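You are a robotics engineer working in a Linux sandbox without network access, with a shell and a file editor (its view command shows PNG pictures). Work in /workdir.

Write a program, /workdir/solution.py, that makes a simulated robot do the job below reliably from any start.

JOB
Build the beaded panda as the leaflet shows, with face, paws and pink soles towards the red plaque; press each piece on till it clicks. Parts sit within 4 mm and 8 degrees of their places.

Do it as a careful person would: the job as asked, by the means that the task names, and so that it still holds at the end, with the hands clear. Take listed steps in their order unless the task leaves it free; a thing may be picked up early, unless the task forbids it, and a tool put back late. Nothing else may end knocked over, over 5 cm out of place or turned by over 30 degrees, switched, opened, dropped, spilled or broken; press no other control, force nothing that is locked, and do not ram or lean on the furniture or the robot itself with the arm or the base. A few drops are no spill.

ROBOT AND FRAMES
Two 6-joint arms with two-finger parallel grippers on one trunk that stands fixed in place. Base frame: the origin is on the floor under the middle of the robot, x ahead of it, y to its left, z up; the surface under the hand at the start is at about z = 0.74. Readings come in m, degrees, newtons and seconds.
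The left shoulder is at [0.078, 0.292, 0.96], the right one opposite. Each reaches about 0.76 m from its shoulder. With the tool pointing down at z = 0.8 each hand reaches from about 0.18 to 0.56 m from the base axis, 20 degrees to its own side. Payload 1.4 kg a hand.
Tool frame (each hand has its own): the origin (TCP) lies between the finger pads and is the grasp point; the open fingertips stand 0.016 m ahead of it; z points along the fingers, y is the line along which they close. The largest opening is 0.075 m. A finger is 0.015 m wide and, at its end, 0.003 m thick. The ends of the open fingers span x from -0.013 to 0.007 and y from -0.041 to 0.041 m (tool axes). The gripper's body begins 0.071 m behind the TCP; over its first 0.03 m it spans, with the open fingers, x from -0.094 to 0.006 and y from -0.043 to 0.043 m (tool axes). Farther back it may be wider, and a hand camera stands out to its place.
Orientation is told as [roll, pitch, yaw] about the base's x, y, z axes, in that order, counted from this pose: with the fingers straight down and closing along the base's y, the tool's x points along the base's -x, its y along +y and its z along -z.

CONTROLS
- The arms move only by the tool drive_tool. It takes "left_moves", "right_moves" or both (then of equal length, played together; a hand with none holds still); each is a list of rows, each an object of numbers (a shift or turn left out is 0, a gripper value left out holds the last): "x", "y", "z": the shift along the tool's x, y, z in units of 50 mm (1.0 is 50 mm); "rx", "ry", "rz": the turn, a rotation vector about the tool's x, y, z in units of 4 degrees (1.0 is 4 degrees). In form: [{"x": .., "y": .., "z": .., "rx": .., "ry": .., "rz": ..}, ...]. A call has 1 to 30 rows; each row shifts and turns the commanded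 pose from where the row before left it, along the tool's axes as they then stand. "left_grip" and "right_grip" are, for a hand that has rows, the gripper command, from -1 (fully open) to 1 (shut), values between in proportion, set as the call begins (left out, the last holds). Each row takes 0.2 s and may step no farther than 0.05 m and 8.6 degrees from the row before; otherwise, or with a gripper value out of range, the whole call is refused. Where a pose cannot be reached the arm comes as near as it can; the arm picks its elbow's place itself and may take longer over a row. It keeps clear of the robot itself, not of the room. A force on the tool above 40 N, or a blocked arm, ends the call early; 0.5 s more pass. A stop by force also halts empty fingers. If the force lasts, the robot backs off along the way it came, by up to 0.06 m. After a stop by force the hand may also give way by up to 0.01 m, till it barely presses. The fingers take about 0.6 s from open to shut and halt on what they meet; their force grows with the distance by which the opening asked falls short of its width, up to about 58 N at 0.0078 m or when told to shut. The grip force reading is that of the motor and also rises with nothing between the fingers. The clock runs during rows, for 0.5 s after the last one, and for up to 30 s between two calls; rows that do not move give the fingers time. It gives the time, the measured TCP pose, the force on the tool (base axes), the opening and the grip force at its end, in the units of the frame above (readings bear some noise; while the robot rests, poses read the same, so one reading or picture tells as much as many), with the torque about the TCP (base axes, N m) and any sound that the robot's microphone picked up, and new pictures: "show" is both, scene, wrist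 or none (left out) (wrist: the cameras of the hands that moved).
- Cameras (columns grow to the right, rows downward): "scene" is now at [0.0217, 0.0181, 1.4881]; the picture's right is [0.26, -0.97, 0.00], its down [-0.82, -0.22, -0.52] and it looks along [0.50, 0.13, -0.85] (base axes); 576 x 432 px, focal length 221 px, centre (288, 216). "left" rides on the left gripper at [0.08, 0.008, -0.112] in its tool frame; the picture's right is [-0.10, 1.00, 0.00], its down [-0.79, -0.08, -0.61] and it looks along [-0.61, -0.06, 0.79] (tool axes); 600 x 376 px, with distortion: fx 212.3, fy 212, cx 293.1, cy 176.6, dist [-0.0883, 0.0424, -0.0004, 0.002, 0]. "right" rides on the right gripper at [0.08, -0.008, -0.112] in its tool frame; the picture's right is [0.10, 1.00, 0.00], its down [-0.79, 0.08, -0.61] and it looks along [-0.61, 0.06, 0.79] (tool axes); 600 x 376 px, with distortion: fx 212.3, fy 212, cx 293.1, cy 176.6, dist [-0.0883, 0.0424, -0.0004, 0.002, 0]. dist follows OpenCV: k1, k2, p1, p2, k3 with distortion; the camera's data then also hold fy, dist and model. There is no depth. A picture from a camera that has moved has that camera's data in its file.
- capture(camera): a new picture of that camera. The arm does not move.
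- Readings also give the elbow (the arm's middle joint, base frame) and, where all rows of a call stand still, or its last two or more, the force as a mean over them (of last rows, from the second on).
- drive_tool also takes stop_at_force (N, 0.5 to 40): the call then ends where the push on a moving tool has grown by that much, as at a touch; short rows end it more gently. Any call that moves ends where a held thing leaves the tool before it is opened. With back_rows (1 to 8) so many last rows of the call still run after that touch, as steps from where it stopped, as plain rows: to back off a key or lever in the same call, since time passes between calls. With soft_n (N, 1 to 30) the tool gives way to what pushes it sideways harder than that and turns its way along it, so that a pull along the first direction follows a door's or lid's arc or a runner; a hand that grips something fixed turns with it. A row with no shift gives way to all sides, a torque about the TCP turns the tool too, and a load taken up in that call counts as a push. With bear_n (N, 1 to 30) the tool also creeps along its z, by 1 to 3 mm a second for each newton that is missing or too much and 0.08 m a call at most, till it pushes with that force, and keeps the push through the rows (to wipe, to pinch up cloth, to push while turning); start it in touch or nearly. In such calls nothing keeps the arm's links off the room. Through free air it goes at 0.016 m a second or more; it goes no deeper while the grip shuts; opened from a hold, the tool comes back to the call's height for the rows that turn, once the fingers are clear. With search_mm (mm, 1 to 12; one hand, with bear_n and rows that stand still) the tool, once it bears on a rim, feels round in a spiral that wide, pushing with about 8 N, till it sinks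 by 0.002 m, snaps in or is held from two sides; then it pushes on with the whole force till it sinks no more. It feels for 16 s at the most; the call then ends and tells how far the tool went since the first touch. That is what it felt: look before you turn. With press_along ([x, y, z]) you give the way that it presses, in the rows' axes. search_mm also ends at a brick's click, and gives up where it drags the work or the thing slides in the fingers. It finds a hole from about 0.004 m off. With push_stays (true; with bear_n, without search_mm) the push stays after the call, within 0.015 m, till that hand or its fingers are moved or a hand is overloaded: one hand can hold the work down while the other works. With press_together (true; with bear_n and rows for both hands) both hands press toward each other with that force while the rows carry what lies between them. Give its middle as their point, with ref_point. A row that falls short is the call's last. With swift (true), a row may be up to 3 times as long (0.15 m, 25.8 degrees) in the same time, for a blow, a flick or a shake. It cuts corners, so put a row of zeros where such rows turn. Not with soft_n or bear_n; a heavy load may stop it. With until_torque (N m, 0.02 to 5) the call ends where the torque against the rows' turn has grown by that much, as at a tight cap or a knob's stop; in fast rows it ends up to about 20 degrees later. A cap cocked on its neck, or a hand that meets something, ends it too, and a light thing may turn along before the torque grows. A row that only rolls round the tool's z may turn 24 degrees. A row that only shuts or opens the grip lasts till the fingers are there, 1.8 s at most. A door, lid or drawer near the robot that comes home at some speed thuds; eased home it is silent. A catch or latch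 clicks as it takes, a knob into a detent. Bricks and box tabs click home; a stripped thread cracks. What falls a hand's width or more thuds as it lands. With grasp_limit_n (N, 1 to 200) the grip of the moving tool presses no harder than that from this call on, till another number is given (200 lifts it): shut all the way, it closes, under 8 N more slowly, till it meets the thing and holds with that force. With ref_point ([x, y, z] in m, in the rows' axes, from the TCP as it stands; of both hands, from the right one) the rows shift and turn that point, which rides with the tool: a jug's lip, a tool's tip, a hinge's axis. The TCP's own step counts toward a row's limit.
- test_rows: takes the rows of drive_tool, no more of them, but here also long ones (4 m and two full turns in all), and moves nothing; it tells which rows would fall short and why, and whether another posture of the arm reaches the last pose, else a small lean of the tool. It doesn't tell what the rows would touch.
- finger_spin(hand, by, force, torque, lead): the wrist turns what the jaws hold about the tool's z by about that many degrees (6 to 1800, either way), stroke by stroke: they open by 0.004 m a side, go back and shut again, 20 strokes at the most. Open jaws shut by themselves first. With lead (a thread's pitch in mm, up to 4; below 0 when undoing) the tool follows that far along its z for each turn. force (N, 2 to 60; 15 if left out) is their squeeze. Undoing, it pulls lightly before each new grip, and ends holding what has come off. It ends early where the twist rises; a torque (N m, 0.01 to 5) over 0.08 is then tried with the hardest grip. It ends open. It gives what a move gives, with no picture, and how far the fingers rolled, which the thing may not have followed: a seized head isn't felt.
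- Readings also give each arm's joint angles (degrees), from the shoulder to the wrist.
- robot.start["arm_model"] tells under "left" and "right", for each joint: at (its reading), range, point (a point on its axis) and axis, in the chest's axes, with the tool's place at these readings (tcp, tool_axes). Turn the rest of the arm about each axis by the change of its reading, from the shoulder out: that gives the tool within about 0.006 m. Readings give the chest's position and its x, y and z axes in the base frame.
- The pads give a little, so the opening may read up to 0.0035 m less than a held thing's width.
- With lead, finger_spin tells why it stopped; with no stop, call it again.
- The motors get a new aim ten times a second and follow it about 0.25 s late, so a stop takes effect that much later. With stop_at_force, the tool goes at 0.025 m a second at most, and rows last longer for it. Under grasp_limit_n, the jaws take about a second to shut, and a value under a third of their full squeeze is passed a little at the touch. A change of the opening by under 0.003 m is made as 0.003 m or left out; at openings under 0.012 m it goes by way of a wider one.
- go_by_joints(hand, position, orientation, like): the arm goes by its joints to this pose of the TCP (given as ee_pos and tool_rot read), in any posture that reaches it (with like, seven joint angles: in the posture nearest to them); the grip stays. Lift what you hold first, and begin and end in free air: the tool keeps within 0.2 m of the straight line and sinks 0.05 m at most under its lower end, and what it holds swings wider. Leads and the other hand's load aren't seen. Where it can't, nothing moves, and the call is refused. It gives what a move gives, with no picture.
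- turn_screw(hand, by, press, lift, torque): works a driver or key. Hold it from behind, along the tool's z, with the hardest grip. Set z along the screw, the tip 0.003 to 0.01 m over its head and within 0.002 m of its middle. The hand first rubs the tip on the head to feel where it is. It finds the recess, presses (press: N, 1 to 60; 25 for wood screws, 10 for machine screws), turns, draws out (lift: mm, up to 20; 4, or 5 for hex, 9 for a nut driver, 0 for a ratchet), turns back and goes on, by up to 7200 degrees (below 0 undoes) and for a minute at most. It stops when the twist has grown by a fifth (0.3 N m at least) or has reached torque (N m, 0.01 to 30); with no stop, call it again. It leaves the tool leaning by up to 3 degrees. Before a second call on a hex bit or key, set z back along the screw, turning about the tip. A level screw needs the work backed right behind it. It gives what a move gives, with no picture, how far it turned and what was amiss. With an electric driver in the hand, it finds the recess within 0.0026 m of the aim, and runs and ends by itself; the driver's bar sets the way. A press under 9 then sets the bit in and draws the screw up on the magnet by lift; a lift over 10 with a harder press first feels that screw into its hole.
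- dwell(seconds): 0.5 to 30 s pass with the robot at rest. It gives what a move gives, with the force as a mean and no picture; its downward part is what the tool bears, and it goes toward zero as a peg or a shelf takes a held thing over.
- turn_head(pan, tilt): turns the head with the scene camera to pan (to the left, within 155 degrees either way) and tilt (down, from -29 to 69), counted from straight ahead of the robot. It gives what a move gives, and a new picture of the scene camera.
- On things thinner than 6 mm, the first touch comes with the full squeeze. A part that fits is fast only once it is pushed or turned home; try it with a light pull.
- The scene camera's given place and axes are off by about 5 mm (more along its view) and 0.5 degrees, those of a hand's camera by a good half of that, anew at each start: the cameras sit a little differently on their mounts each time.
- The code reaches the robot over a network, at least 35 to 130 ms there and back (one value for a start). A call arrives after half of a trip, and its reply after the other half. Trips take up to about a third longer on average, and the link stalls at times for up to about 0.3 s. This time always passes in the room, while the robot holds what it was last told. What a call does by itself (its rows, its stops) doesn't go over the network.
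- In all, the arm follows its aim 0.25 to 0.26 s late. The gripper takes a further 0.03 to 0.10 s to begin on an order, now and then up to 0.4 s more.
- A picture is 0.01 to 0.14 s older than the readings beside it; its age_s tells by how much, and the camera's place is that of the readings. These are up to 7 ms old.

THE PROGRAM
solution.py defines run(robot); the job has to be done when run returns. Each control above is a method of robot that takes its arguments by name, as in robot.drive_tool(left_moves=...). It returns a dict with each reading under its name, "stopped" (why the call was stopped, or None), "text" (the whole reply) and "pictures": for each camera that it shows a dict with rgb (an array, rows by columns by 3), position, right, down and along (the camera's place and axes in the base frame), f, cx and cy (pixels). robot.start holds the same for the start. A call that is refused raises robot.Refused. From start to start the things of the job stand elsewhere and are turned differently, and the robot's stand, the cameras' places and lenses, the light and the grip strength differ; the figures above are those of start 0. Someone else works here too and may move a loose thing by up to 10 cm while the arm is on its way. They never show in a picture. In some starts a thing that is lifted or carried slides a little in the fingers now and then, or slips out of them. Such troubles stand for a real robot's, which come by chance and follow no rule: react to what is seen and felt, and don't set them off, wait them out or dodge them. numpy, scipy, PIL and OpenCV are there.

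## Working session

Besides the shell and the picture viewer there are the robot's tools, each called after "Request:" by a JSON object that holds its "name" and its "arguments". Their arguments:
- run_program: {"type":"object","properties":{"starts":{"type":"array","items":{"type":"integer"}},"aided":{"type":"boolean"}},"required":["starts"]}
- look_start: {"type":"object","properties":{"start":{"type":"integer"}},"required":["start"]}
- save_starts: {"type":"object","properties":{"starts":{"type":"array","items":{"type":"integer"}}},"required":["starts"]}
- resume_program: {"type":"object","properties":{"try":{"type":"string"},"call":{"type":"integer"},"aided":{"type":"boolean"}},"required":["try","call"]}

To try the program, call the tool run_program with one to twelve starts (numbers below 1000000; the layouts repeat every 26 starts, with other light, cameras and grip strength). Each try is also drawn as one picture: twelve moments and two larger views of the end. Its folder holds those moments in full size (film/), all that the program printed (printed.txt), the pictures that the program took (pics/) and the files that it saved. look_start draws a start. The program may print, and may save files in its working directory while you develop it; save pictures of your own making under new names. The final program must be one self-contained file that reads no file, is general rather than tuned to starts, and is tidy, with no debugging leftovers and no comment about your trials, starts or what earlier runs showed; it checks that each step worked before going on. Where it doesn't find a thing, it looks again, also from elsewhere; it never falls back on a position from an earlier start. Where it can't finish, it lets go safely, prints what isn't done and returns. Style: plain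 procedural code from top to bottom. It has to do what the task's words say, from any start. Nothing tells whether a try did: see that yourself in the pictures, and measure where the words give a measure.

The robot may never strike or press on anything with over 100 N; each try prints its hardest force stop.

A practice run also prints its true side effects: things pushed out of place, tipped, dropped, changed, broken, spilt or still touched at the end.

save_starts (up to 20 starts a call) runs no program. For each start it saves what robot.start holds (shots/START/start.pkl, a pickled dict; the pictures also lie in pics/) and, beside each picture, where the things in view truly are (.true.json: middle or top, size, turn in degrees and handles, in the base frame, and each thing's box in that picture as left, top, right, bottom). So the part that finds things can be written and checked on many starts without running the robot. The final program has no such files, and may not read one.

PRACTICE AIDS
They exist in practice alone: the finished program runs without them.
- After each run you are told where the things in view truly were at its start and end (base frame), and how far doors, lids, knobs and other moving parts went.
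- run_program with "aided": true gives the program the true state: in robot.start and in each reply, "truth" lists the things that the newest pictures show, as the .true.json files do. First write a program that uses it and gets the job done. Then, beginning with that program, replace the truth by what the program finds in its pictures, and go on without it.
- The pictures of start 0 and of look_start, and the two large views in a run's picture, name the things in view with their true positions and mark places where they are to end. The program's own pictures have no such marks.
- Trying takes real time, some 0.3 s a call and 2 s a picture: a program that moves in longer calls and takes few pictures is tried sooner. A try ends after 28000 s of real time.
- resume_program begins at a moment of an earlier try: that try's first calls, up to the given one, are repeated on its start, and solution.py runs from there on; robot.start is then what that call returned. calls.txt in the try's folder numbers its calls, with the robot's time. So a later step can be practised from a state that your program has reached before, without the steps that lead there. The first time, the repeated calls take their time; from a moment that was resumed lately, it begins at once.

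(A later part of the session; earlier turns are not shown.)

```bash
cd /workdir; cat > dev/ends039.txt <<'EOF'
3001: panda plinth middle [0.447, 0.061, 0.757], turned 100.0 degrees; panda body middle [0.448, 0.048, 0.791], turned 13.0 degrees; panda shoulder yoke middle [0.456, 0.05, 0.826], turned 101.0 degrees; panda head middle [0.45, 0.049, 0.857], turned 100.0 degrees; panda ear middle [0.45, 0.033, 0.884], turned 62.0 degrees; panda ear middle [0.444, 0.065, 0.883], turned 60.0 degrees; panda foot middle [0.482, 0.077, 0.773], turned 101.0 degrees; panda tail middle [0.408, 0.041, 0.771], turned 134.0 degrees; bamboo stalk middle [0.45, 0.112, 0.824], turned -35.0 degrees; bamboo sprig middle [0.457, 0.11, 0.891], turned -19.0 degrees
3002: panda plinth middle [0.526, 0.177, 0.757], turned -47.0 degrees; panda body middle [0.519, 0.187, 0.791], turned 26.0 degrees; panda shoulder yoke middle [0.513, 0.181, 0.826], turned -48.0 degrees; panda head middle [0.517, 0.185, 0.857], turned -47.0 degrees; panda ear middle [0.508, 0.198, 0.884], turned -84.0 degrees; panda foot middle [0.505, 0.144, 0.773], turned -48.0 degrees; panda ear middle [0.53, 0.174, 0.883], turned 173.0 degrees; panda foot middle [0.475, 0.177, 0.773], turned -47.0 degrees; panda tail middle [0.549, 0.214, 0.771], turned 140.0 degrees; bamboo stalk middle [0.551, 0.132, 0.824], turned -137.0 degrees; bamboo sprig middle [0.544, 0.13, 0.891], turned -169.0 degrees
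3003: panda plinth middle [0.526, 0.002, 0.757], turned -161.0 degrees; panda body middle [0.538, 0.004, 0.791], turned 119.0 degrees; panda shoulder yoke middle [0.535, 0.012, 0.826], turned -160.0 degrees; panda head middle [0.537, 0.007, 0.857], turned -159.0 degrees; panda ear middle [0.554, 0.009, 0.883], turned 163.0 degrees; panda foot middle [0.546, 0.048, 0.773], turned -161.0 degrees; panda ear middle [0.523, -0.002, 0.884], turned -60.0 degrees; panda foot middle [0.505, 0.034, 0.773], turned -163.0 degrees; bamboo stalk middle [0.475, -0.003, 0.824], turned 19.0 degrees; bamboo sprig middle [0.48, -0.007, 0.891], turned -40.0 degrees
3004: panda plinth middle [0.452, 0.018, 0.757], turned -136.0 degrees; panda body middle [0.462, 0.025, 0.791], turned -54.0 degrees; panda shoulder yoke middle [0.456, 0.032, 0.826], turned -136.0 degrees; panda head middle [0.46, 0.028, 0.857], turned -136.0 degrees; panda ear middle [0.475, 0.037, 0.883], turned 174.0 degrees; panda foot middle [0.419, 0.038, 0.773], turned -137.0 degrees; panda ear middle [0.451, 0.014, 0.884], turned 15.0 degrees; panda foot middle [0.45, 0.069, 0.773], turned -135.0 degrees; panda tail middle [0.49, -0.004, 0.771], turned 14.0 degrees; bamboo stalk middle [0.408, -0.008, 0.824], turned 120.0 degrees; bamboo sprig middle [0.403, -0.013, 0.891], turned -135.0 degrees; stalk holder middle [0.405, -0.172, 0.755], turned -71.0 degrees
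3005: panda plinth middle [0.528, 0.177, 0.757], turned -59.0 degrees; panda body middle [0.524, 0.189, 0.791], turned -142.0 degrees; panda shoulder yoke middle [0.516, 0.184, 0.826], turned -60.0 degrees; panda head middle [0.521, 0.187, 0.857], turned -59.0 degrees; panda ear middle [0.515, 0.203, 0.883], turned 105.0 degrees; panda foot middle [0.502, 0.15, 0.773], turned -60.0 degrees; panda ear middle [0.532, 0.174, 0.883], turned -112.0 degrees; panda foot middle [0.479, 0.187, 0.773], turned -60.0 degrees; panda tail middle [0.558, 0.21, 0.771], turned 41.0 degrees; bamboo stalk middle [0.544, 0.128, 0.824], turned -15.0 degrees; bamboo sprig middle [0.537, 0.128, 0.891], turned 179.0 degrees
3006: panda plinth middle [0.445, 0.008, 0.757], turned -13.0 degrees; panda body middle [0.434, 0.012, 0.791], turned 140.0 degrees; panda shoulder yoke middle [0.432, 0.004, 0.826], turned -12.0 degrees; panda head middle [0.433, 0.009, 0.857], turned -12.0 degrees; panda ear middle [0.45, 0.008, 0.883], turned -132.0 degrees; panda foot middle [0.447, -0.031, 0.773], turned -12.0 degrees; panda ear middle [0.418, 0.015, 0.884], turned -114.0 degrees; panda foot middle [0.404, -0.021, 0.773], turned -13.0 degrees; panda tail middle [0.443, 0.052, 0.771], turned 53.0 degrees; bamboo stalk middle [0.491, -0.015, 0.824], turned -102.0 degrees; bamboo sprig middle [0.498, -0.016, 0.891], turned -12.0 degrees; stalk holder middle [0.33, -0.222, 0.755], turned -69.0 degrees
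3007: panda plinth middle [0.509, 0.159, 0.757], turned 3.0 degrees; panda body middle [0.497, 0.16, 0.791], turned 162.0 degrees; panda shoulder yoke middle [0.497, 0.152, 0.826], turned 3.0 degrees; panda head middle [0.497, 0.157, 0.857], turned 3.0 degrees; panda ear middle [0.513, 0.161, 0.883], turned -151.0 degrees; panda foot middle [0.521, 0.122, 0.773], turned 2.0 degrees; panda ear middle [0.48, 0.16, 0.884], turned -178.0 degrees; panda foot middle [0.477, 0.12, 0.773], turned 1.0 degrees; panda tail middle [0.494, 0.201, 0.771], turned 49.0 degrees; bamboo stalk middle [0.559, 0.15, 0.824], turned -162.0 degrees; bamboo sprig middle [0.566, 0.15, 0.891], turned 1.0 degrees
3008: panda plinth middle [0.475, 0.261, 0.757], turned 26.0 degrees; panda body middle [0.464, 0.257, 0.791], turned -159.0 degrees; panda shoulder yoke middle [0.467, 0.25, 0.826], turned 26.0 degrees; panda head middle [0.465, 0.255, 0.857], turned 26.0 degrees; panda ear middle [0.479, 0.264, 0.883], turned 176.0 degrees; panda foot middle [0.461, 0.213, 0.773], turned 26.0 degrees; panda ear middle [0.449, 0.25, 0.884], turned 135.0 degrees; panda foot middle [0.5, 0.232, 0.773], turned 26.0 degrees; panda tail middle [0.446, 0.294, 0.771], turned -96.0 degrees; bamboo stalk middle [0.525, 0.272, 0.824], turned -66.0 degrees; bamboo sprig middle [0.525, 0.265, 0.891], turned -93.0 degrees
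3009: panda plinth middle [0.404, 0.217, 0.757], turned -87.0 degrees; panda body middle [0.405, 0.229, 0.791], turned 101.0 degrees; panda shoulder yoke middle [0.396, 0.229, 0.826], turned -87.0 degrees; panda head middle [0.402, 0.229, 0.857], turned -86.0 degrees; panda ear middle [0.404, 0.247, 0.883], turned 160.0 degrees; panda foot middle [0.367, 0.205, 0.773], turned -88.0 degrees; panda ear middle [0.406, 0.214, 0.884], turned -45.0 degrees; panda foot middle [0.365, 0.249, 0.773], turned -86.0 degrees; panda tail middle [0.445, 0.231, 0.771], turned -161.0 degrees; bamboo stalk middle [0.395, 0.166, 0.824], turned -87.0 degrees; bamboo sprig middle [0.4, 0.17, 0.891], turned 33.0 degrees
3010: panda plinth middle [0.377, 0.159, 0.757], turned 170.0 degrees; panda body middle [0.389, 0.155, 0.791], turned 48.0 degrees; panda shoulder yoke middle [0.39, 0.164, 0.826], turned 169.0 degrees; panda head middle [0.389, 0.158, 0.857], turned 170.0 degrees; panda ear middle [0.405, 0.152, 0.883], turned -33.0 degrees; panda foot middle [0.374, 0.197, 0.773], turned 171.0 degrees; panda ear middle [0.373, 0.158, 0.883], turned 47.0 degrees; panda tail middle [0.382, 0.115, 0.771], turned -25.0 degrees; bamboo stalk middle [0.33, 0.18, 0.824], turned -10.0 degrees; bamboo sprig middle [0.323, 0.181, 0.891], turned 169.0 degrees
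3011: panda plinth middle [0.499, 0.092, 0.757], turned -15.0 degrees; panda body middle [0.488, 0.097, 0.791], turned -141.0 degrees; panda shoulder yoke middle [0.486, 0.089, 0.826], turned -15.0 degrees; panda head middle [0.487, 0.095, 0.857], turned -15.0 degrees; panda ear middle [0.502, 0.094, 0.884], turned -121.0 degrees; panda foot middle [0.499, 0.054, 0.773], turned -14.0 degrees; panda ear middle [0.47, 0.103, 0.883], turned -69.0 degrees; panda foot middle [0.457, 0.065, 0.773], turned -17.0 degrees; panda tail middle [0.499, 0.136, 0.771], turned -14.0 degrees; bamboo stalk middle [0.544, 0.068, 0.824], turned -61.0 degrees; bamboo sprig middle [0.542, 0.074, 0.891], turned 105.0 degrees
3012: panda plinth middle [0.362, 0.145, 0.757], turned 71.0 degrees; panda body middle [0.356, 0.134, 0.791], turned 38.0 degrees; panda shoulder yoke middle [0.364, 0.131, 0.826], turned 70.0 degrees; panda head middle [0.358, 0.133, 0.857], turned 72.0 degrees; panda ear middle [0.35, 0.119, 0.884], turned 149.0 degrees; panda foot middle [0.4, 0.142, 0.773], turned 71.0 degrees; panda ear middle [0.36, 0.151, 0.884], turned 146.0 degrees; panda foot middle [0.386, 0.1, 0.773], turned 71.0 degrees; panda tail middle [0.318, 0.147, 0.771], turned 16.0 degrees; bamboo stalk middle [0.39, 0.188, 0.824], turned -93.0 degrees; bamboo sprig middle [0.392, 0.194, 0.891], turned 70.0 degrees
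EOF
python dev/judge.py dev/ends039.txt; cat dev/hidden.py
```

```text
3001 worst 2.3 mm (tail), 1 deg (yoke) not listed: ['foot']
3002 worst 2.0 mm (tail), 2 deg (sprig) not listed: []
3003 worst 1.3 mm (ear), 2 deg (head) not listed: ['tail']
3004 worst 1.8 mm (tail), 1 deg (sprig) not listed: []
3005 worst 1.8 mm (foot), 2 deg (sprig) not listed: []
3006 worst 1.8 mm (ear), 1 deg (yoke) not listed: []
3007 worst 1.5 mm (stalk), 2 deg (sprig) not listed: []
3008 worst 1.7 mm (tail), 1 deg (sprig) not listed: []
3009 worst 2.3 mm (tail), 1 deg (head) not listed: []
3010 worst 1.6 mm (tail), 1 deg (yoke) not listed: ['foot']
3011 worst 2.8 mm (ear), 2 deg (foot) not listed: []
3012 worst 1.9 mm (ear), 1 deg (yoke) not listed: []
import cv2,json,glob,re,sys,numpy as np
ends={l.split(':')[0]:[float(v) for v in re.search(r'plinth middle \[(\S+), (\S+), (\S+)\], turned (\S+)',l).groups()] for l in open(sys.argv[2]) if l.strip()}
rows=[]
for a in sys.argv[3:]:
    start,part=a.split(':'); x,y,_,A=ends[start]; c,s=np.cos(np.radians(A)),np.sin(np.radians(A)); R=np.array([[c,-s,0],[s,c,0],[0,0,1]])
    p=R@np.array({'tail':(-12,44,31),'foot':(-12,-38,33)}[part])*1e-3+[x,y,0.74]; out=R@np.array([0,1 if part=='tail' else -1,0])
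    fs=sorted([f for f in glob.glob('runs/%s_start%s/pics/*.json'%(sys.argv[1],start)) if 'scene' not in f],key=lambda f:int(f.split('/')[-1].split('_')[0]))
    C=[]
    for f in fs[len(fs)*int(__import__("os").environ.get("FROM",45))//100:]:
        j=json.load(open(f)); d=p-j['position']; q=np.array([d@j['right'],d@j['down'],d@j['along']])
        if q[2]<0.05: continue
        u,v=j['cx']+j['f']*q[0]/q[2],j['cy']+j['f']*q[1]/q[2]
        if 60<u<540 and 30<v<200: C.append((-d@out/np.linalg.norm(d)-2*np.linalg.norm(d),f,u,v,j['f']*0.07/q[2]))
    ims=[]
    for _,f,u,v,r in sorted(C,reverse=True)[:5]:
        im=cv2.resize(cv2.getRectSubPix(cv2.imread(f[:-5]+'.png'),(int(2*r),int(2*r)),(u,v)),(250,250),interpolation=cv2.INTER_CUBIC)
        im=(255*(im/255.)**0.7).astype(np.uint8); cv2.putText(im,'%s %s %s'%(start,part,f.split('/')[-1][:-5]),(3,14),0,0.45,(255,0,0),1); ims.append(im)
    rows.append(np.hstack(ims+[np.zeros((250,250,3),np.uint8)]*(5-len(ims))))
cv2.imwrite('/tmp/hidden.png',np.vstack(rows))
```

```bash
cd /workdir; python dev/hidden.py 039 dev/ends039.txt 3001:foot 3003:tail 3010:foot
```

```text
(no output)
```

View /tmp/hidden.png

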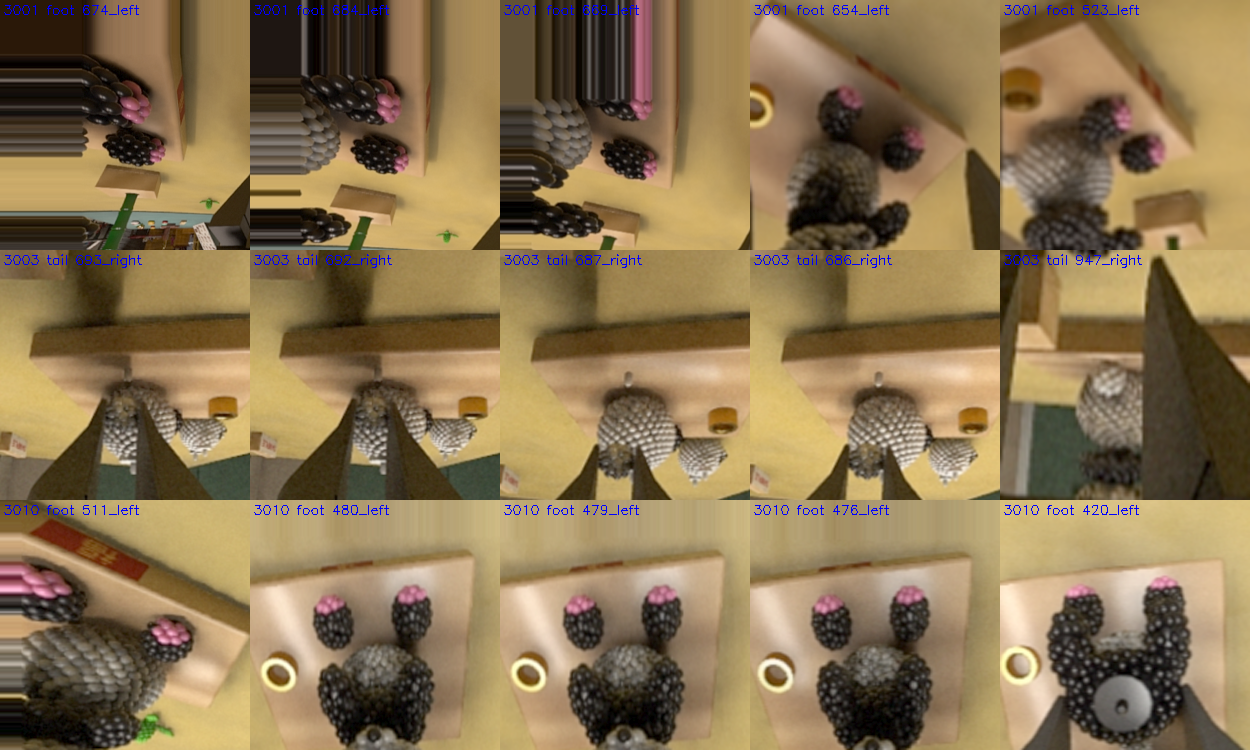

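```bash
cd /workdir; FROM=68 python dev/hidden.py 039 dev/ends039.txt 3003:tail; cat runs/039_start3012/printed.txt; grep -n -i -B3 -A3 "blocked" runs/039_start3012/calls.txt | cut -c1-250 | head -30
```

```text
stopped in row 8 (right hand): the arm was blocked; the commanded pose is now the measured one
the tail has slid in the fingers
the stalk has slid in the fingers
the standing stalk is not where it seemed to be
The panda is built.
```

View /tmp/hidden.png

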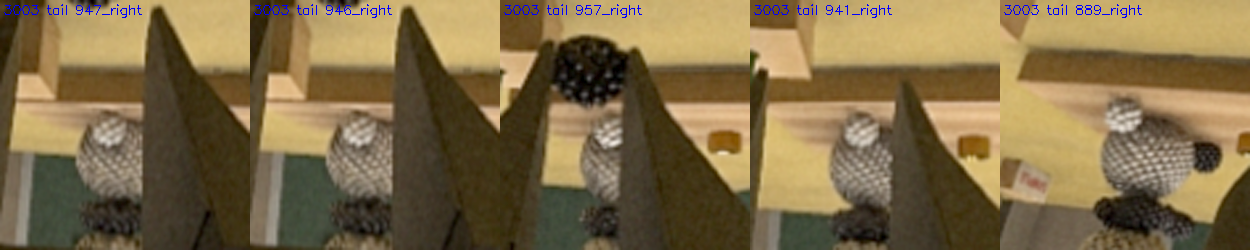

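View /workdir/runs/039_start3012/film.png

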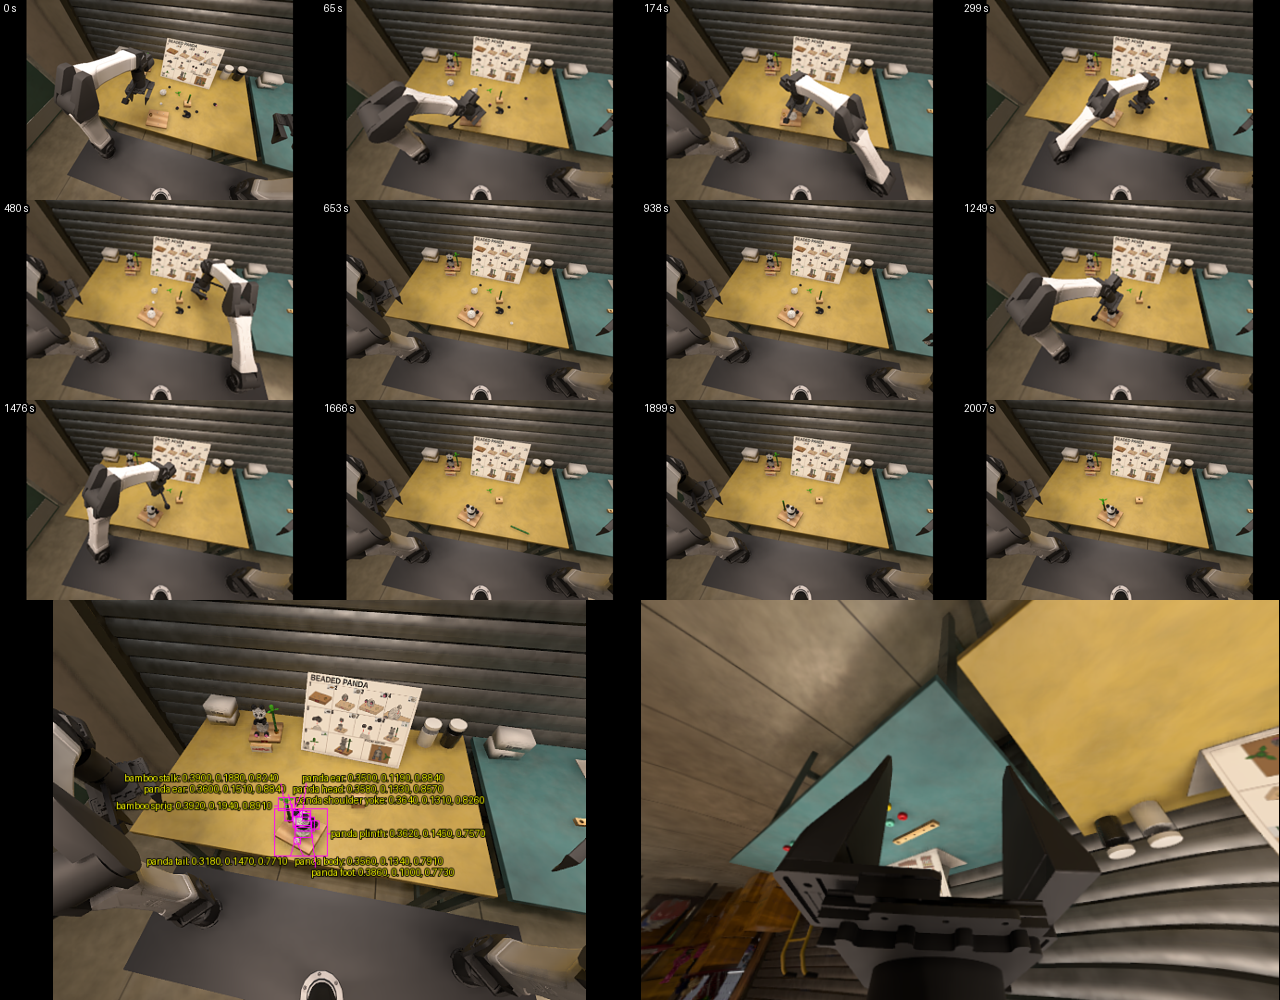

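```bash
cd /workdir; ls runs/039_start3012; head -5 runs/039_start3012/calls.txt | cut -c1-200; grep -n -i -E "stop|block" runs/039_start3012/calls.txt | cut -c1-200 | head; grep -n "go_by" runs/039_start3012/calls.txt | cut -c1-200
```

```text
calls.txt
film
film.png
pics
printed.txt
solution.py
1 1.4 s go_by_joints
2 2.4 s go_by_joints
3 3.5 s turn_head
4 3.6 s capture
5 7.1 s drive_tool
1:1 1.4 s go_by_joints
2:2 2.4 s go_by_joints
527:527 779.3 s go_by_joints
```

```bash
cd /workdir; sed -n 505,535p runs/039_start3012/calls.txt | tr '\n' ';'; echo; ls runs/039_start3012/pics | grep png | awk -F_ '$1>470 && $1<545' | tr '\n' ' '; python - <<'EOF'
import cv2,glob,numpy as np
fs=sorted([f for f in glob.glob('/workdir/runs/039_start3012/pics/*.png') if 495<int(f.split('/')[-1].split('_')[0])<545],key=lambda f:int(f.split('/')[-1].split('_')[0]))
ims=[]
for f in fs[:9]:
    im=cv2.resize(cv2.imread(f),(450,282)); cv2.putText(im,f.split('/')[-1],(3,14),0,0.5,(255,0,0),1); ims.append(im)
ims+=[np.zeros((282,450,3),np.uint8)]*(9-len(ims))
cv2.imwrite('/tmp/m.png',np.vstack([np.hstack(ims[i:i+3]) for i in (0,3,6)]))
EOF
```

```text
505 754.5 s drive_tool;506 755.4 s drive_tool;507 756.1 s drive_tool;508 756.9 s drive_tool;509 757.9 s drive_tool;510 758.6 s drive_tool;511 759.8 s drive_tool;512 760.7 s drive_tool;513 761.4 s drive_tool;514 762.2 s drive_tool;515 762.9 s drive_tool;516 763.7 s drive_tool;517 764.5 s drive_tool;518 765.2 s drive_tool;519 766.1 s drive_tool;520 766.8 s drive_tool;521 768.4 s drive_tool;522 770.0 s drive_tool;523 771.7 s drive_tool;524 773.9 s drive_tool;525 776.5 s drive_tool;526 778.5 s drive_tool;527 779.3 s go_by_joints;528 779.4 s test_rows;529 786.0 s drive_tool;530 792.5 s drive_tool;531 798.3 s drive_tool;532 798.3 s capture;533 801.6 s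 test_rows;534 807.2 s drive_tool;535 808.1 s drive_tool;
471_right.png 474_right.png 477_right.png 480_right.png 484_right.png 489_right.png 490_right.png 495_right.png 497_right.png 501_right.png 507_right.png 517_right.png 527_right.png 537_right.png 
```

View /tmp/m.png

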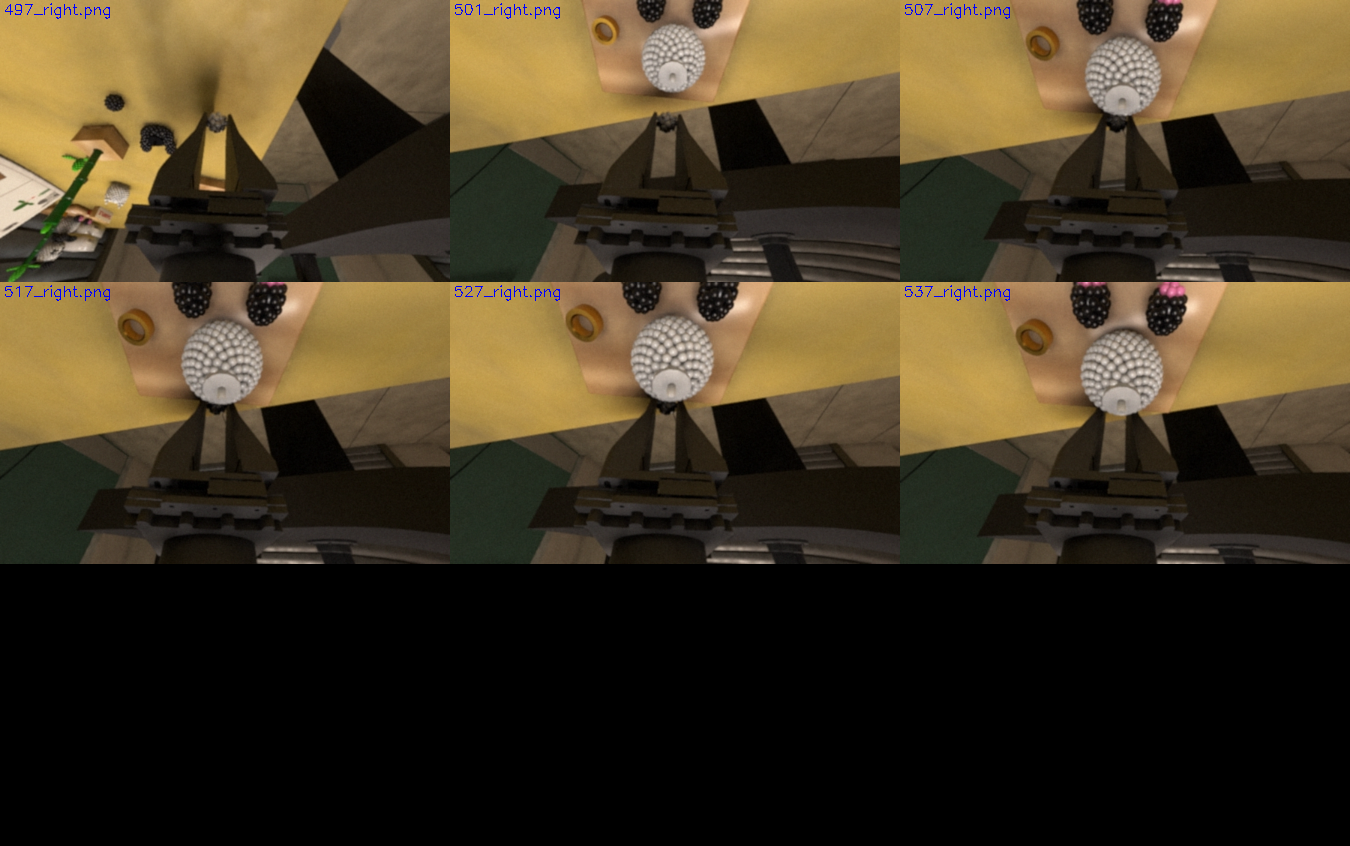

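Request:
{"name": "run_program", "arguments": {"starts": [3013,3014,3015,3016,3017,3018,3019,3020,3021,3022,3023,3024]}}

```text
start 3013: the program ran to its end; ended at 1304 s after 917 calls; force stops 0; side effects: none; picture: runs/040_start3013/film.png
truly, at the start (base frame, m): panda plinth middle [0.479, 0.185, 0.757], turned -165.0 degrees; panda body middle [0.334, 0.085, 0.769], turned -42.0 degrees; panda shoulder yoke middle [0.326, -0.118, 0.753], turned -77.0 degrees; panda head middle [0.358, 0.426, 0.765], turned -128.0 degrees; panda ear middle [0.254, 0.117, 0.749], turned 54.0 degrees; panda foot middle [0.426, 0.021, 0.751], turned -151.0 degrees; panda foot middle [0.43, -0.068, 0.751], turned -70.0 degrees; panda tail middle [0.613, 0.166, 0.749], turned -49.0 degrees; bamboo stalk middle [0.518, -0.068, 0.808], turned -125.0 degrees; bamboo sprig middle [0.505, -0.189, 0.753], turned -138.0 degrees; stalk holder middle [0.518, -0.068, 0.755], turned -125.0 degrees; leaflet middle [0.773, 0.133, 0.873], turned -98.0 degrees
truly, at the end (base frame, m): panda plinth middle [0.481, 0.183, 0.757], turned -164.0 degrees; panda body middle [0.493, 0.185, 0.791], turned 152.0 degrees; panda shoulder yoke middle [0.491, 0.193, 0.826], turned -165.0 degrees; panda head middle [0.493, 0.187, 0.857], turned -165.0 degrees; panda ear middle [0.478, 0.18, 0.884], turned -158.0 degrees; panda ear middle [0.51, 0.189, 0.883], turned -157.0 degrees; panda foot middle [0.461, 0.216, 0.773], turned -165.0 degrees; panda tail middle [0.504, 0.146, 0.771], turned 130.0 degrees; bamboo stalk middle [0.43, 0.181, 0.824], turned 2.0 degrees; bamboo sprig middle [0.435, 0.176, 0.891], turned -44.0 degrees
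the foot does not go on
The panda is built.

start 3014: the program ran to its end; ended at 1779 s after 1164 calls; force stops 0; side effects: none; picture: runs/040_start3014/film.png
truly, at the start (base frame, m): panda plinth middle [0.559, 0.094, 0.757], turned -33.0 degrees; panda body middle [0.29, 0.125, 0.769], turned -2.0 degrees; panda shoulder yoke middle [0.458, -0.301, 0.753], turned 103.0 degrees; panda head middle [0.555, 0.29, 0.765], turned -119.0 degrees; panda ear middle [0.397, 0.074, 0.749], turned 78.0 degrees; panda foot middle [0.32, 0.208, 0.751], turned 39.0 degrees; panda ear middle [0.374, 0.018, 0.749], turned -156.0 degrees; panda foot middle [0.412, 0.251, 0.751], turned 166.0 degrees; panda tail middle [0.623, -0.096, 0.749], turned 16.0 degrees; bamboo stalk middle [0.422, -0.101, 0.808], turned -65.0 degrees; bamboo sprig middle [0.536, -0.201, 0.753], turned -25.0 degrees; stalk holder middle [0.422, -0.101, 0.755], turned -65.0 degrees
truly, at the end (base frame, m): panda plinth middle [0.54, 0.098, 0.757], turned -33.0 degrees; panda body middle [0.531, 0.106, 0.791], turned -36.0 degrees; panda shoulder yoke middle [0.526, 0.099, 0.826], turned -32.0 degrees; panda head middle [0.529, 0.104, 0.857], turned -32.0 degrees; panda ear middle [0.545, 0.097, 0.884], turned 43.0 degrees; panda foot middle [0.491, 0.086, 0.773], turned -34.0 degrees; panda ear middle [0.517, 0.115, 0.883], turned 171.0 degrees; panda foot middle [0.528, 0.061, 0.773], turned -35.0 degrees; panda tail middle [0.553, 0.14, 0.771], turned -3.0 degrees; bamboo stalk middle [0.575, 0.06, 0.824], turned -48.0 degrees; bamboo sprig middle [0.569, 0.057, 0.891], turned -152.0 degrees
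the fingers met something on the way to the panda
no clear way for the left hand
a move fell short
The panda is built.

start 3015: the program ran to its end; ended at 2036 s after 1369 calls; force stops 0; side effects: none; picture: runs/040_start3015/film.png
truly, at the start (base frame, m): panda plinth middle [0.539, 0.075, 0.757], turned -82.0 degrees; panda body middle [0.412, 0.268, 0.769], turned 30.0 degrees; panda shoulder yoke middle [0.474, -0.084, 0.753], turned 0.0 degrees; panda head middle [0.547, 0.245, 0.765], turned 152.0 degrees; panda ear middle [0.436, 0.153, 0.749], turned 120.0 degrees; panda foot middle [0.393, 0.064, 0.751], turned -124.0 degrees; panda ear middle [0.402, -0.03, 0.749], turned 156.0 degrees; panda foot middle [0.577, 0.342, 0.751], turned 170.0 degrees; panda tail middle [0.592, -0.035, 0.749], turned -111.0 degrees; bamboo stalk middle [0.627, -0.176, 0.808], turned -54.0 degrees; bamboo sprig middle [0.322, -0.056, 0.753], turned -153.0 degrees; stalk holder middle [0.627, -0.176, 0.755], turned -54.0 degrees
truly, at the end (base frame, m): panda plinth middle [0.522, 0.093, 0.757], turned -22.0 degrees; panda body middle [0.511, 0.1, 0.791], turned 7.0 degrees; panda shoulder yoke middle [0.506, 0.093, 0.826], turned -40.0 degrees; panda head middle [0.51, 0.097, 0.857], turned -24.0 degrees; panda ear middle [0.525, 0.094, 0.884], turned 99.0 degrees; panda foot middle [0.476, 0.072, 0.773], turned -25.0 degrees; panda ear middle [0.495, 0.107, 0.883], turned 135.0 degrees; panda foot middle [0.517, 0.055, 0.773], turned -24.0 degrees; panda tail middle [0.527, 0.137, 0.771], turned 167.0 degrees; bamboo stalk middle [0.563, 0.063, 0.824], turned -83.0 degrees; bamboo sprig middle [0.57, 0.06, 0.891], turned -21.0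 degrees
the yoke has slipped from the fingers
stopped in row 5 (right hand): the held thing left the tool; the commanded pose is now the measured one
the yoke has slid in the fingers
stopped in row 14 (right hand): the arm was blocked; the commanded pose is now the measured one
stopped in row 6 (left hand): the held thing left the tool; the commanded pose is now the measured one
The panda is built.

start 3016: the program ran to its end; ended at 1202 s after 845 calls; force stops 0; side effects: none; picture: runs/040_start3016/film.png
truly, at the start (base frame, m): panda plinth middle [0.444, 0.236, 0.757], turned 14.0 degrees; panda body middle [0.576, 0.165, 0.769], turned -11.0 degrees; panda shoulder yoke middle [0.575, -0.123, 0.753], turned 78.0 degrees; panda head middle [0.59, 0.33, 0.765], turned -121.0 degrees; panda ear middle [0.574, -0.017, 0.749], turned -149.0 degrees; panda foot middle [0.399, 0.076, 0.751], turned -150.0 degrees; panda ear middle [0.509, -0.204, 0.749], turned 151.0 degrees; panda foot middle [0.3, 0.157, 0.751], turned -66.0 degrees; panda tail middle [0.444, 0.385, 0.749], turned -59.0 degrees; bamboo stalk middle [0.393, -0.114, 0.808], turned -60.0 degrees; bamboo sprig middle [0.502, 0.038, 0.753], turned -152.0 degrees; stalk holder middle [0.393, -0.114, 0.755], turned -60.0 degrees; sample sign middle [0.665, 0.398, 0.757], turned -84.0 degrees
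truly, at the end (base frame, m): panda plinth middle [0.443, 0.237, 0.757], turned 14.0 degrees; panda body middle [0.431, 0.236, 0.791], turned 3.0 degrees; panda shoulder yoke middle [0.433, 0.227, 0.826], turned 13.0 degrees; panda head middle [0.431, 0.233, 0.857], turned 11.0 degrees; panda ear middle [0.446, 0.239, 0.884], turned -119.0 degrees; panda foot middle [0.419, 0.193, 0.773], turned 14.0 degrees; panda ear middle [0.414, 0.233, 0.883], turned 166.0 degrees; panda foot middle [0.462, 0.203, 0.773], turned 13.0 degrees; panda tail middle [0.422, 0.275, 0.771], turned -47.0 degrees; bamboo stalk middle [0.495, 0.237, 0.824], turned -77.0 degrees; bamboo sprig middle [0.49, 0.242, 0.891], turned 134.0 degrees
The panda is built.

start 3017: the program ran to its end; ended at 1434 s after 977 calls; force stops 0; side effects: none; picture: runs/040_start3017/film.png
truly, at the start (base frame, m): panda plinth middle [0.501, 0.023, 0.757], turned -102.0 degrees; panda body middle [0.435, 0.267, 0.769], turned -144.0 degrees; panda shoulder yoke middle [0.436, -0.264, 0.753], turned -73.0 degrees; panda head middle [0.31, 0.105, 0.765], turned 94.0 degrees; panda ear middle [0.399, -0.094, 0.749], turned -117.0 degrees; panda foot middle [0.559, 0.246, 0.751], turned 98.0 degrees; panda ear middle [0.442, -0.114, 0.749], turned -171.0 degrees; panda foot middle [0.372, 0.052, 0.751], turned 175.0 degrees; panda tail middle [0.445, -0.174, 0.749], turned 118.0 degrees; bamboo stalk middle [0.35, -0.19, 0.808], turned -95.0 degrees; bamboo sprig middle [0.323, 0.201, 0.753], turned 154.0 degrees; stalk holder middle [0.35, -0.19, 0.755], turned -95.0 degrees; sample sign middle [0.665, 0.298, 0.757], turned -84.0 degrees
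truly, at the end (base frame, m): panda plinth middle [0.471, 0.068, 0.757], turned -100.0 degrees; panda body middle [0.475, 0.08, 0.791], turned 117.0 degrees; panda shoulder yoke middle [0.467, 0.082, 0.826], turned -101.0 degrees; panda head middle [0.472, 0.08, 0.857], turned -101.0 degrees; panda ear middle [0.471, 0.063, 0.883], turned 144.0 degrees; panda foot middle [0.433, 0.065, 0.773], turned -101.0 degrees; panda ear middle [0.478, 0.095, 0.884], turned 105.0 degrees; panda foot middle [0.441, 0.108, 0.773], turned -99.0 degrees; panda tail middle [0.515, 0.073, 0.771], turned 62.0 degrees; bamboo stalk middle [0.45, 0.021, 0.824], turned 170.0 degrees; bamboo sprig middle [0.457, 0.024, 0.891], turned 19.0 degrees; stalk holder middle [0.349, -0.19, 0.755], turned -95.0 degrees
the foot has been moved
The panda is built.

start 3018: the program ran to its end; ended at 1438 s after 978 calls; force stops 1, the hardest at 40 N; side effects: none; picture: runs/040_start3018/film.png
truly, at the start (base frame, m): panda plinth middle [0.558, 0.17, 0.757], turned -133.0 degrees; panda body middle [0.497, 0.377, 0.769], turned -39.0 degrees; panda shoulder yoke middle [0.258, 0.087, 0.753], turned -131.0 degrees; panda head middle [0.392, 0.264, 0.765], turned -47.0 degrees; panda ear middle [0.533, 0.03, 0.749], turned 18.0 degrees; panda foot middle [0.316, 0.241, 0.751], turned 118.0 degrees; panda ear middle [0.565, -0.028, 0.749], turned 149.0 degrees; panda foot middle [0.483, 0.043, 0.751], turned 5.0 degrees; panda tail middle [0.331, 0.087, 0.749], turned -22.0 degrees; bamboo stalk middle [0.497, -0.093, 0.808], turned -112.0 degrees; bamboo sprig middle [0.406, -0.037, 0.753], turned 36.0 degrees; stalk holder middle [0.497, -0.093, 0.755],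 turned -112.0 degrees
truly, at the end (base frame, m): panda plinth middle [0.523, 0.175, 0.757], turned -134.0 degrees; panda body middle [0.533, 0.182, 0.791], turned -168.0 degrees; panda shoulder yoke middle [0.527, 0.188, 0.826], turned -134.0 degrees; panda head middle [0.531, 0.184, 0.857], turned -133.0 degrees; panda ear middle [0.545, 0.194, 0.883], turned 126.0 degrees; panda foot middle [0.52, 0.225, 0.773], turned -133.0 degrees; panda ear middle [0.522, 0.17, 0.884], turned 76.0 degrees; panda foot middle [0.489, 0.193, 0.773], turned -134.0 degrees; panda tail middle [0.562, 0.154, 0.771], turned -123.0 degrees; bamboo stalk middle [0.48, 0.147, 0.824], turned 2.0 degrees; bamboo sprig middle [0.475, 0.141, 0.891], turned -132.0 degrees
the body is not where it seemed to be
stopped in row 4 (left hand): the force on the tool passed its limit at 40 N (the readings are from after the stop); the commanded pose is now the measured one
The panda is built.

start 3019: the program ran to its end; ended at 2070 s after 1275 calls; force stops 0; side effects: none; picture: runs/040_start3019/film.png
truly, at the start (base frame, m): panda plinth middle [0.406, 0.11, 0.757], turned -76.0 degrees; panda body middle [0.497, 0.302, 0.769], turned -43.0 degrees; panda shoulder yoke middle [0.488, -0.019, 0.753], turned 179.0 degrees; panda head middle [0.238, 0.224, 0.765], turned 4.0 degrees; panda ear middle [0.567, 0.1, 0.749], turned 109.0 degrees; panda foot middle [0.297, -0.017, 0.751], turned -22.0 degrees; panda ear middle [0.226, -0.139, 0.749], turned -58.0 degrees; panda foot middle [0.35, -0.068, 0.751], turned 146.0 degrees; panda tail middle [0.311, 0.271, 0.749], turned 78.0 degrees; bamboo stalk middle [0.45, -0.125, 0.808], turned -56.0 degrees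; bamboo sprig middle [0.352, -0.154, 0.753], turned -73.0 degrees; stalk holder middle [0.45, -0.125, 0.755], turned -56.0 degrees; sample sign middle [0.615, 0.398, 0.757], turned -84.0 degrees; leaflet middle [0.729, 0.017, 0.873], turned -90.0 degrees; sample figure middle [0.721, 0.405, 0.822], turned -82.0 degrees
truly, at the end (base frame, m): panda plinth middle [0.396, 0.102, 0.757], turned -85.0 degrees; panda body middle [0.397, 0.114, 0.791], turned -125.0 degrees; panda shoulder yoke middle [0.388, 0.113, 0.826], turned -85.0 degrees; panda head middle [0.394, 0.114, 0.858], turned -89.0 degrees; panda ear middle [0.396, 0.098, 0.884], turned 7.0 degrees; panda foot middle [0.36, 0.088, 0.773], turned -87.0 degrees; panda ear middle [0.396, 0.131, 0.884], turned 172.0 degrees; panda foot middle [0.356, 0.132, 0.773], turned -86.0 degrees; panda tail middle [0.437, 0.118, 0.771], turned -6.0 degrees; bamboo stalk middle [0.388, 0.051, 0.824], turned 49.0 degrees; bamboo sprig middle [0.382, 0.054, 0.891], turned 155.0 degrees
the stalk has slid in the fingers
stopped in row 20 (left hand): the held thing left the tool; the commanded pose is now the measured one
stopped in row 5 (left hand): the held thing left the tool; the commanded pose is now the measured one
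stopped in row 10 (left hand): the held thing left the tool; the commanded pose is now the measured one
stopped in row 12 (left hand): the held thing left the tool; the commanded pose is now the measured one
the left hand did not get where it was sent
stopped in row 10 (left hand): the held thing left the tool; the commanded pose is now the measured one
stopped in row 18 (left hand): the held thing left the tool; the commanded pose is now the measured one
The panda is built.

start 3020: the program ran to its end; ended at 1308 s after 871 calls; force stops 0; side effects: none; picture: runs/040_start3020/film.png
truly, at the start (base frame, m): panda plinth middle [0.468, 0.047, 0.757], turned 16.0 degrees; panda body middle [0.277, 0.127, 0.769], turned 34.0 degrees; panda shoulder yoke middle [0.478, -0.229, 0.753], turned -92.0 degrees; panda head middle [0.547, 0.354, 0.765], turned 30.0 degrees; panda ear middle [0.573, 0.176, 0.749], turned -96.0 degrees; panda foot middle [0.518, 0.175, 0.751], turned -59.0 degrees; panda ear middle [0.226, -0.076, 0.749], turned 134.0 degrees; panda foot middle [0.204, 0.186, 0.751], turned 72.0 degrees; panda tail middle [0.435, 0.24, 0.749], turned -105.0 degrees; bamboo stalk middle [0.493, -0.106, 0.808], turned -107.0 degrees; bamboo sprig middle [0.382, -0.162, 0.753], turned -61.0 degrees; stalk holder middle [0.493, -0.106, 0.755], turned -107.0 degrees; sample sign middle [0.615, 0.398, 0.757], turned -84.0 degrees; leaflet middle [0.704, -0.019, 0.873], turned -92.0 degrees
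truly, at the end (base frame, m): panda plinth middle [0.468, 0.045, 0.757], turned 16.0 degrees; panda body middle [0.455, 0.044, 0.791], turned 50.0 degrees; panda shoulder yoke middle [0.458, 0.036, 0.826], turned 17.0 degrees; panda head middle [0.456, 0.042, 0.857], turned 16.0 degrees; panda ear middle [0.47, 0.049, 0.884], turned -81.0 degrees; panda foot middle [0.445, 0.0, 0.773], turned 15.0 degrees; panda ear middle [0.439, 0.041, 0.883], turned -177.0 degrees; panda foot middle [0.487, 0.013, 0.773], turned 17.0 degrees; panda tail middle [0.444, 0.083, 0.771], turned -90.0 degrees; bamboo stalk middle [0.519, 0.048, 0.824], turned -163.0 degrees; bamboo sprig middle [0.517, 0.041, 0.891], turned -104.0 degrees
The panda is built.

start 3021: the program ran to its end; ended at 1485 s after 972 calls; force stops 0; side effects: none; picture: runs/040_start3021/film.png
truly, at the start (base frame, m): panda plinth middle [0.477, 0.048, 0.757], turned -90.0 degrees; panda body middle [0.35, 0.118, 0.769], turned -116.0 degrees; panda shoulder yoke middle [0.59, -0.188, 0.753], turned 55.0 degrees; panda head middle [0.511, 0.215, 0.765], turned 179.0 degrees; panda ear middle [0.557, -0.285, 0.749], turned 86.0 degrees; panda foot middle [0.271, -0.027, 0.751], turned -96.0 degrees; panda ear middle [0.368, -0.021, 0.749], turned -65.0 degrees; panda foot middle [0.579, -0.086, 0.751], turned 35.0 degrees; panda tail middle [0.498, -0.253, 0.749], turned -143.0 degrees; bamboo stalk middle [0.45, -0.11, 0.808], turned -79.0 degrees; bamboo sprig middle [0.618, 0.006, 0.753], turned -135.0 degrees; stalk holder middle [0.45, -0.11, 0.755], turned -79.0 degrees; sample sign middle [0.665, 0.298, 0.757], turned -84.0 degrees; leaflet middle [0.774, -0.113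, 0.873], turned -90.0 degrees
truly, at the end (base frame, m): panda plinth middle [0.477, 0.049, 0.757], turned -90.0 degrees; panda body middle [0.479, 0.061, 0.791], turned 154.0 degrees; panda shoulder yoke middle [0.47, 0.061, 0.826], turned -89.0 degrees; panda head middle [0.476, 0.061, 0.857], turned -91.0 degrees; panda ear middle [0.479, 0.045, 0.884], turned 71.0 degrees; panda foot middle [0.44, 0.083, 0.773], turned -91.0 degrees; panda ear middle [0.479, 0.078, 0.883], turned -155.0 degrees; panda foot middle [0.44, 0.039, 0.773], turned -93.0 degrees; bamboo stalk middle [0.465, -0.001, 0.824], turned 180.0 degrees; bamboo sprig middle [0.465, -0.008, 0.891], turned -91.0 degrees
stopped in row 14 (right hand): the arm was blocked (hand on something outside); the commanded pose is now the measured one
The panda is built.

start 3022: the program ran to its end; ended at 11232 s after 8500 calls; force stops 0; side effects: none; picture: runs/040_start3022/film.png
truly, at the start (base frame, m): panda plinth middle [0.561, 0.109, 0.757], turned -94.0 degrees; panda body middle [0.364, 0.296, 0.769], turned -135.0 degrees; panda shoulder yoke middle [0.412, 0.08, 0.753], turned 127.0 degrees; panda head middle [0.551, 0.386, 0.765], turned -74.0 degrees; panda ear middle [0.435, -0.177, 0.749], turned 156.0 degrees; panda foot middle [0.605, 0.255, 0.751], turned 100.0 degrees; panda ear middle [0.407, -0.007, 0.749], turned 31.0 degrees; panda foot middle [0.301, -0.06, 0.751], turned -7.0 degrees; panda tail middle [0.422, 0.202, 0.749], turned 145.0 degrees; bamboo stalk middle [0.47, -0.105, 0.808], turned -62.0 degrees; bamboo sprig middle [0.56, -0.017, 0.753], turned 30.0 degrees; stalk holder middle [0.47, -0.105, 0.755], turned -62.0 degrees
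truly, at the end (base frame, m): panda plinth middle [0.532, 0.151, 0.757], turned -31.0 degrees; panda body middle [0.522, 0.159, 0.791], turned -166.0 degrees; panda shoulder yoke middle [0.518, 0.151, 0.826], turned -31.0 degrees; panda head middle [0.534, 0.251, 0.757], turned -135.0 degrees; panda foot middle [0.521, 0.114, 0.773], turned -31.0 degrees; panda ear middle [0.392, 0.204, 0.749], turned -167.0 degrees; panda foot middle [0.483, 0.136, 0.773], turned -34.0 degrees; panda tail middle [0.543, 0.193, 0.771], turned 115.0 degrees; bamboo stalk middle [0.47, -0.105, 0.808], turned -62.0 degrees; bamboo sprig middle [0.56, -0.017, 0.753], turned 30.0 degrees
the ear does not go on
the ear does not go on
the ear does not go on
the ear does not go on
the ear does not go on
stopped in row 12 (left hand): the held thing left the tool; the commanded pose is now the measured one
the ear does not go on
the ear does not go on
the ear does not go on
the ear does not go on
the ear does not go on
the ear does not go on
the ear does not go on
the ear does not go on
the ear does not go on
the ear does not go on
the ear does not go on
the ear does not go on
the ear does not go on
the ear is not where it seemed to be
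the ear does not go on
the ear does not go on
the ear does not go on
the ear does not go on
the ear does not go on
the ear does not go on
the ear does not go on
the ear does not go on
the ear does not go on
the ear does not go on
the ear does not go on
the ear does not go on
the ear does not go on
the ear does not go on
Not done: ear, stalk, sprig

start 3023: the program ran to its end; ended at 1144 s after 802 calls; force stops 0; side effects: none; picture: runs/040_start3023/film.png
truly, at the start (base frame, m): panda plinth middle [0.509, 0.072, 0.757], turned 86.0 degrees; panda body middle [0.446, 0.226, 0.769], turned -19.0 degrees; panda shoulder yoke middle [0.329, -0.121, 0.753], turned -56.0 degrees; panda head middle [0.3, 0.227, 0.765], turned 95.0 degrees; panda ear middle [0.369, -0.233, 0.749], turned -178.0 degrees; panda foot middle [0.34, 0.095, 0.751], turned 8.0 degrees; panda ear middle [0.293, -0.035, 0.749], turned 32.0 degrees; panda foot middle [0.417, -0.035, 0.751], turned -83.0 degrees; panda tail middle [0.416, 0.142, 0.749], turned -174.0 degrees; bamboo stalk middle [0.458, -0.138, 0.808], turned -56.0 degrees; bamboo sprig middle [0.539, -0.108, 0.753], turned -6.0 degrees; stalk holder middle [0.458, -0.138, 0.755], turned -56.0 degrees; sample sign middle [0.615, 0.298, 0.757], turned -84.0 degrees
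truly, at the end (base frame, m): panda plinth middle [0.508, 0.055, 0.757], turned -3.0 degrees; panda body middle [0.496, 0.057, 0.791], turned -22.0 degrees; panda shoulder yoke middle [0.496, 0.049, 0.826], turned -2.0 degrees; panda head middle [0.496, 0.055, 0.857], turned -3.0 degrees; panda ear middle [0.48, 0.058, 0.884], turned -180.0 degrees; panda foot middle [0.472, 0.019, 0.773], turned -3.0 degrees; panda ear middle [0.513, 0.056, 0.883], turned 74.0 degrees; panda foot middle [0.516, 0.017, 0.773], turned -4.0 degrees; panda tail middle [0.498, 0.098, 0.771], turned -177.0 degrees; bamboo stalk middle [0.558, 0.04, 0.824], turned -90.0 degrees; bamboo sprig middle [0.565, 0.04, 0.891], turned -3.0 degrees
The panda is built.

start 3024: the program ran to its end; ended at 8656 s after 6354 calls; force stops 0; side effects: panda ear0 on the floor; picture: runs/040_start3024/film.png
truly, at the start (base frame, m): panda plinth middle [0.489, 0.223, 0.757], turned -102.0 degrees; panda body middle [0.346, 0.36, 0.769], turned -32.0 degrees; panda shoulder yoke middle [0.466, 0.05, 0.753], turned 155.0 degrees; panda head middle [0.363, 0.266, 0.765], turned 118.0 degrees; panda ear middle [0.498, -0.059, 0.749], turned -24.0 degrees; panda foot middle [0.316, 0.194, 0.751], turned 82.0 degrees; panda ear middle [0.589, 0.335, 0.749], turned 25.0 degrees; panda foot middle [0.531, 0.385, 0.751], turned -30.0 degrees; panda tail middle [0.38, 0.198, 0.749], turned 112.0 degrees; bamboo stalk middle [0.436, -0.043, 0.808], turned -90.0 degrees; bamboo sprig middle [0.58, 0.046, 0.753], turned -111.0 degrees; stalk holder middle [0.436, -0.043, 0.755], turned -90.0 degrees
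truly, at the end (base frame, m): panda plinth middle [0.487, 0.224, 0.757], turned -103.0 degrees; panda body middle [0.491, 0.235, 0.791], turned -135.0 degrees; panda shoulder yoke middle [0.483, 0.237, 0.826], turned -103.0 degrees; panda head middle [0.342, 0.223, 0.758], turned 132.0 degrees; panda foot middle [0.448, 0.223, 0.773], turned -104.0 degrees; panda ear middle [0.372, 0.224, 0.75], turned 117.0 degrees; panda foot middle [0.458, 0.266, 0.773], turned -104.0 degrees; bamboo stalk middle [0.436, -0.043, 0.808], turned -90.0 degrees; bamboo sprig middle [0.58, 0.046, 0.753], turned -111.0 degrees
the ear does not go on
the ear does not go on
the ear does not go on
the ear does not go on
the ear does not go on
the ear does not go on
the ear does not go on
the ear does not go on
the ear does not go on
the ear does not go on
the ear does not go on
the ear does not go on
the ear does not go on
no clear way for the left hand
a move fell short
a move fell short
the ear does not go on
the ear does not go on
the ear does not go on
the ear does not go on
the ear does not go on
stopped in row 7 (left hand): the held thing left the tool; the commanded pose is now the measured one
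the ear is not where it seemed to be
the ear does not go on
the ear does not go on
the ear does not go on
the ear does not go on
stopped in row 4 (left hand): the held thing left the tool; the commanded pose is now the measured one
the ear is not where it seemed to be
Not done: ear, stalk, sprig
```

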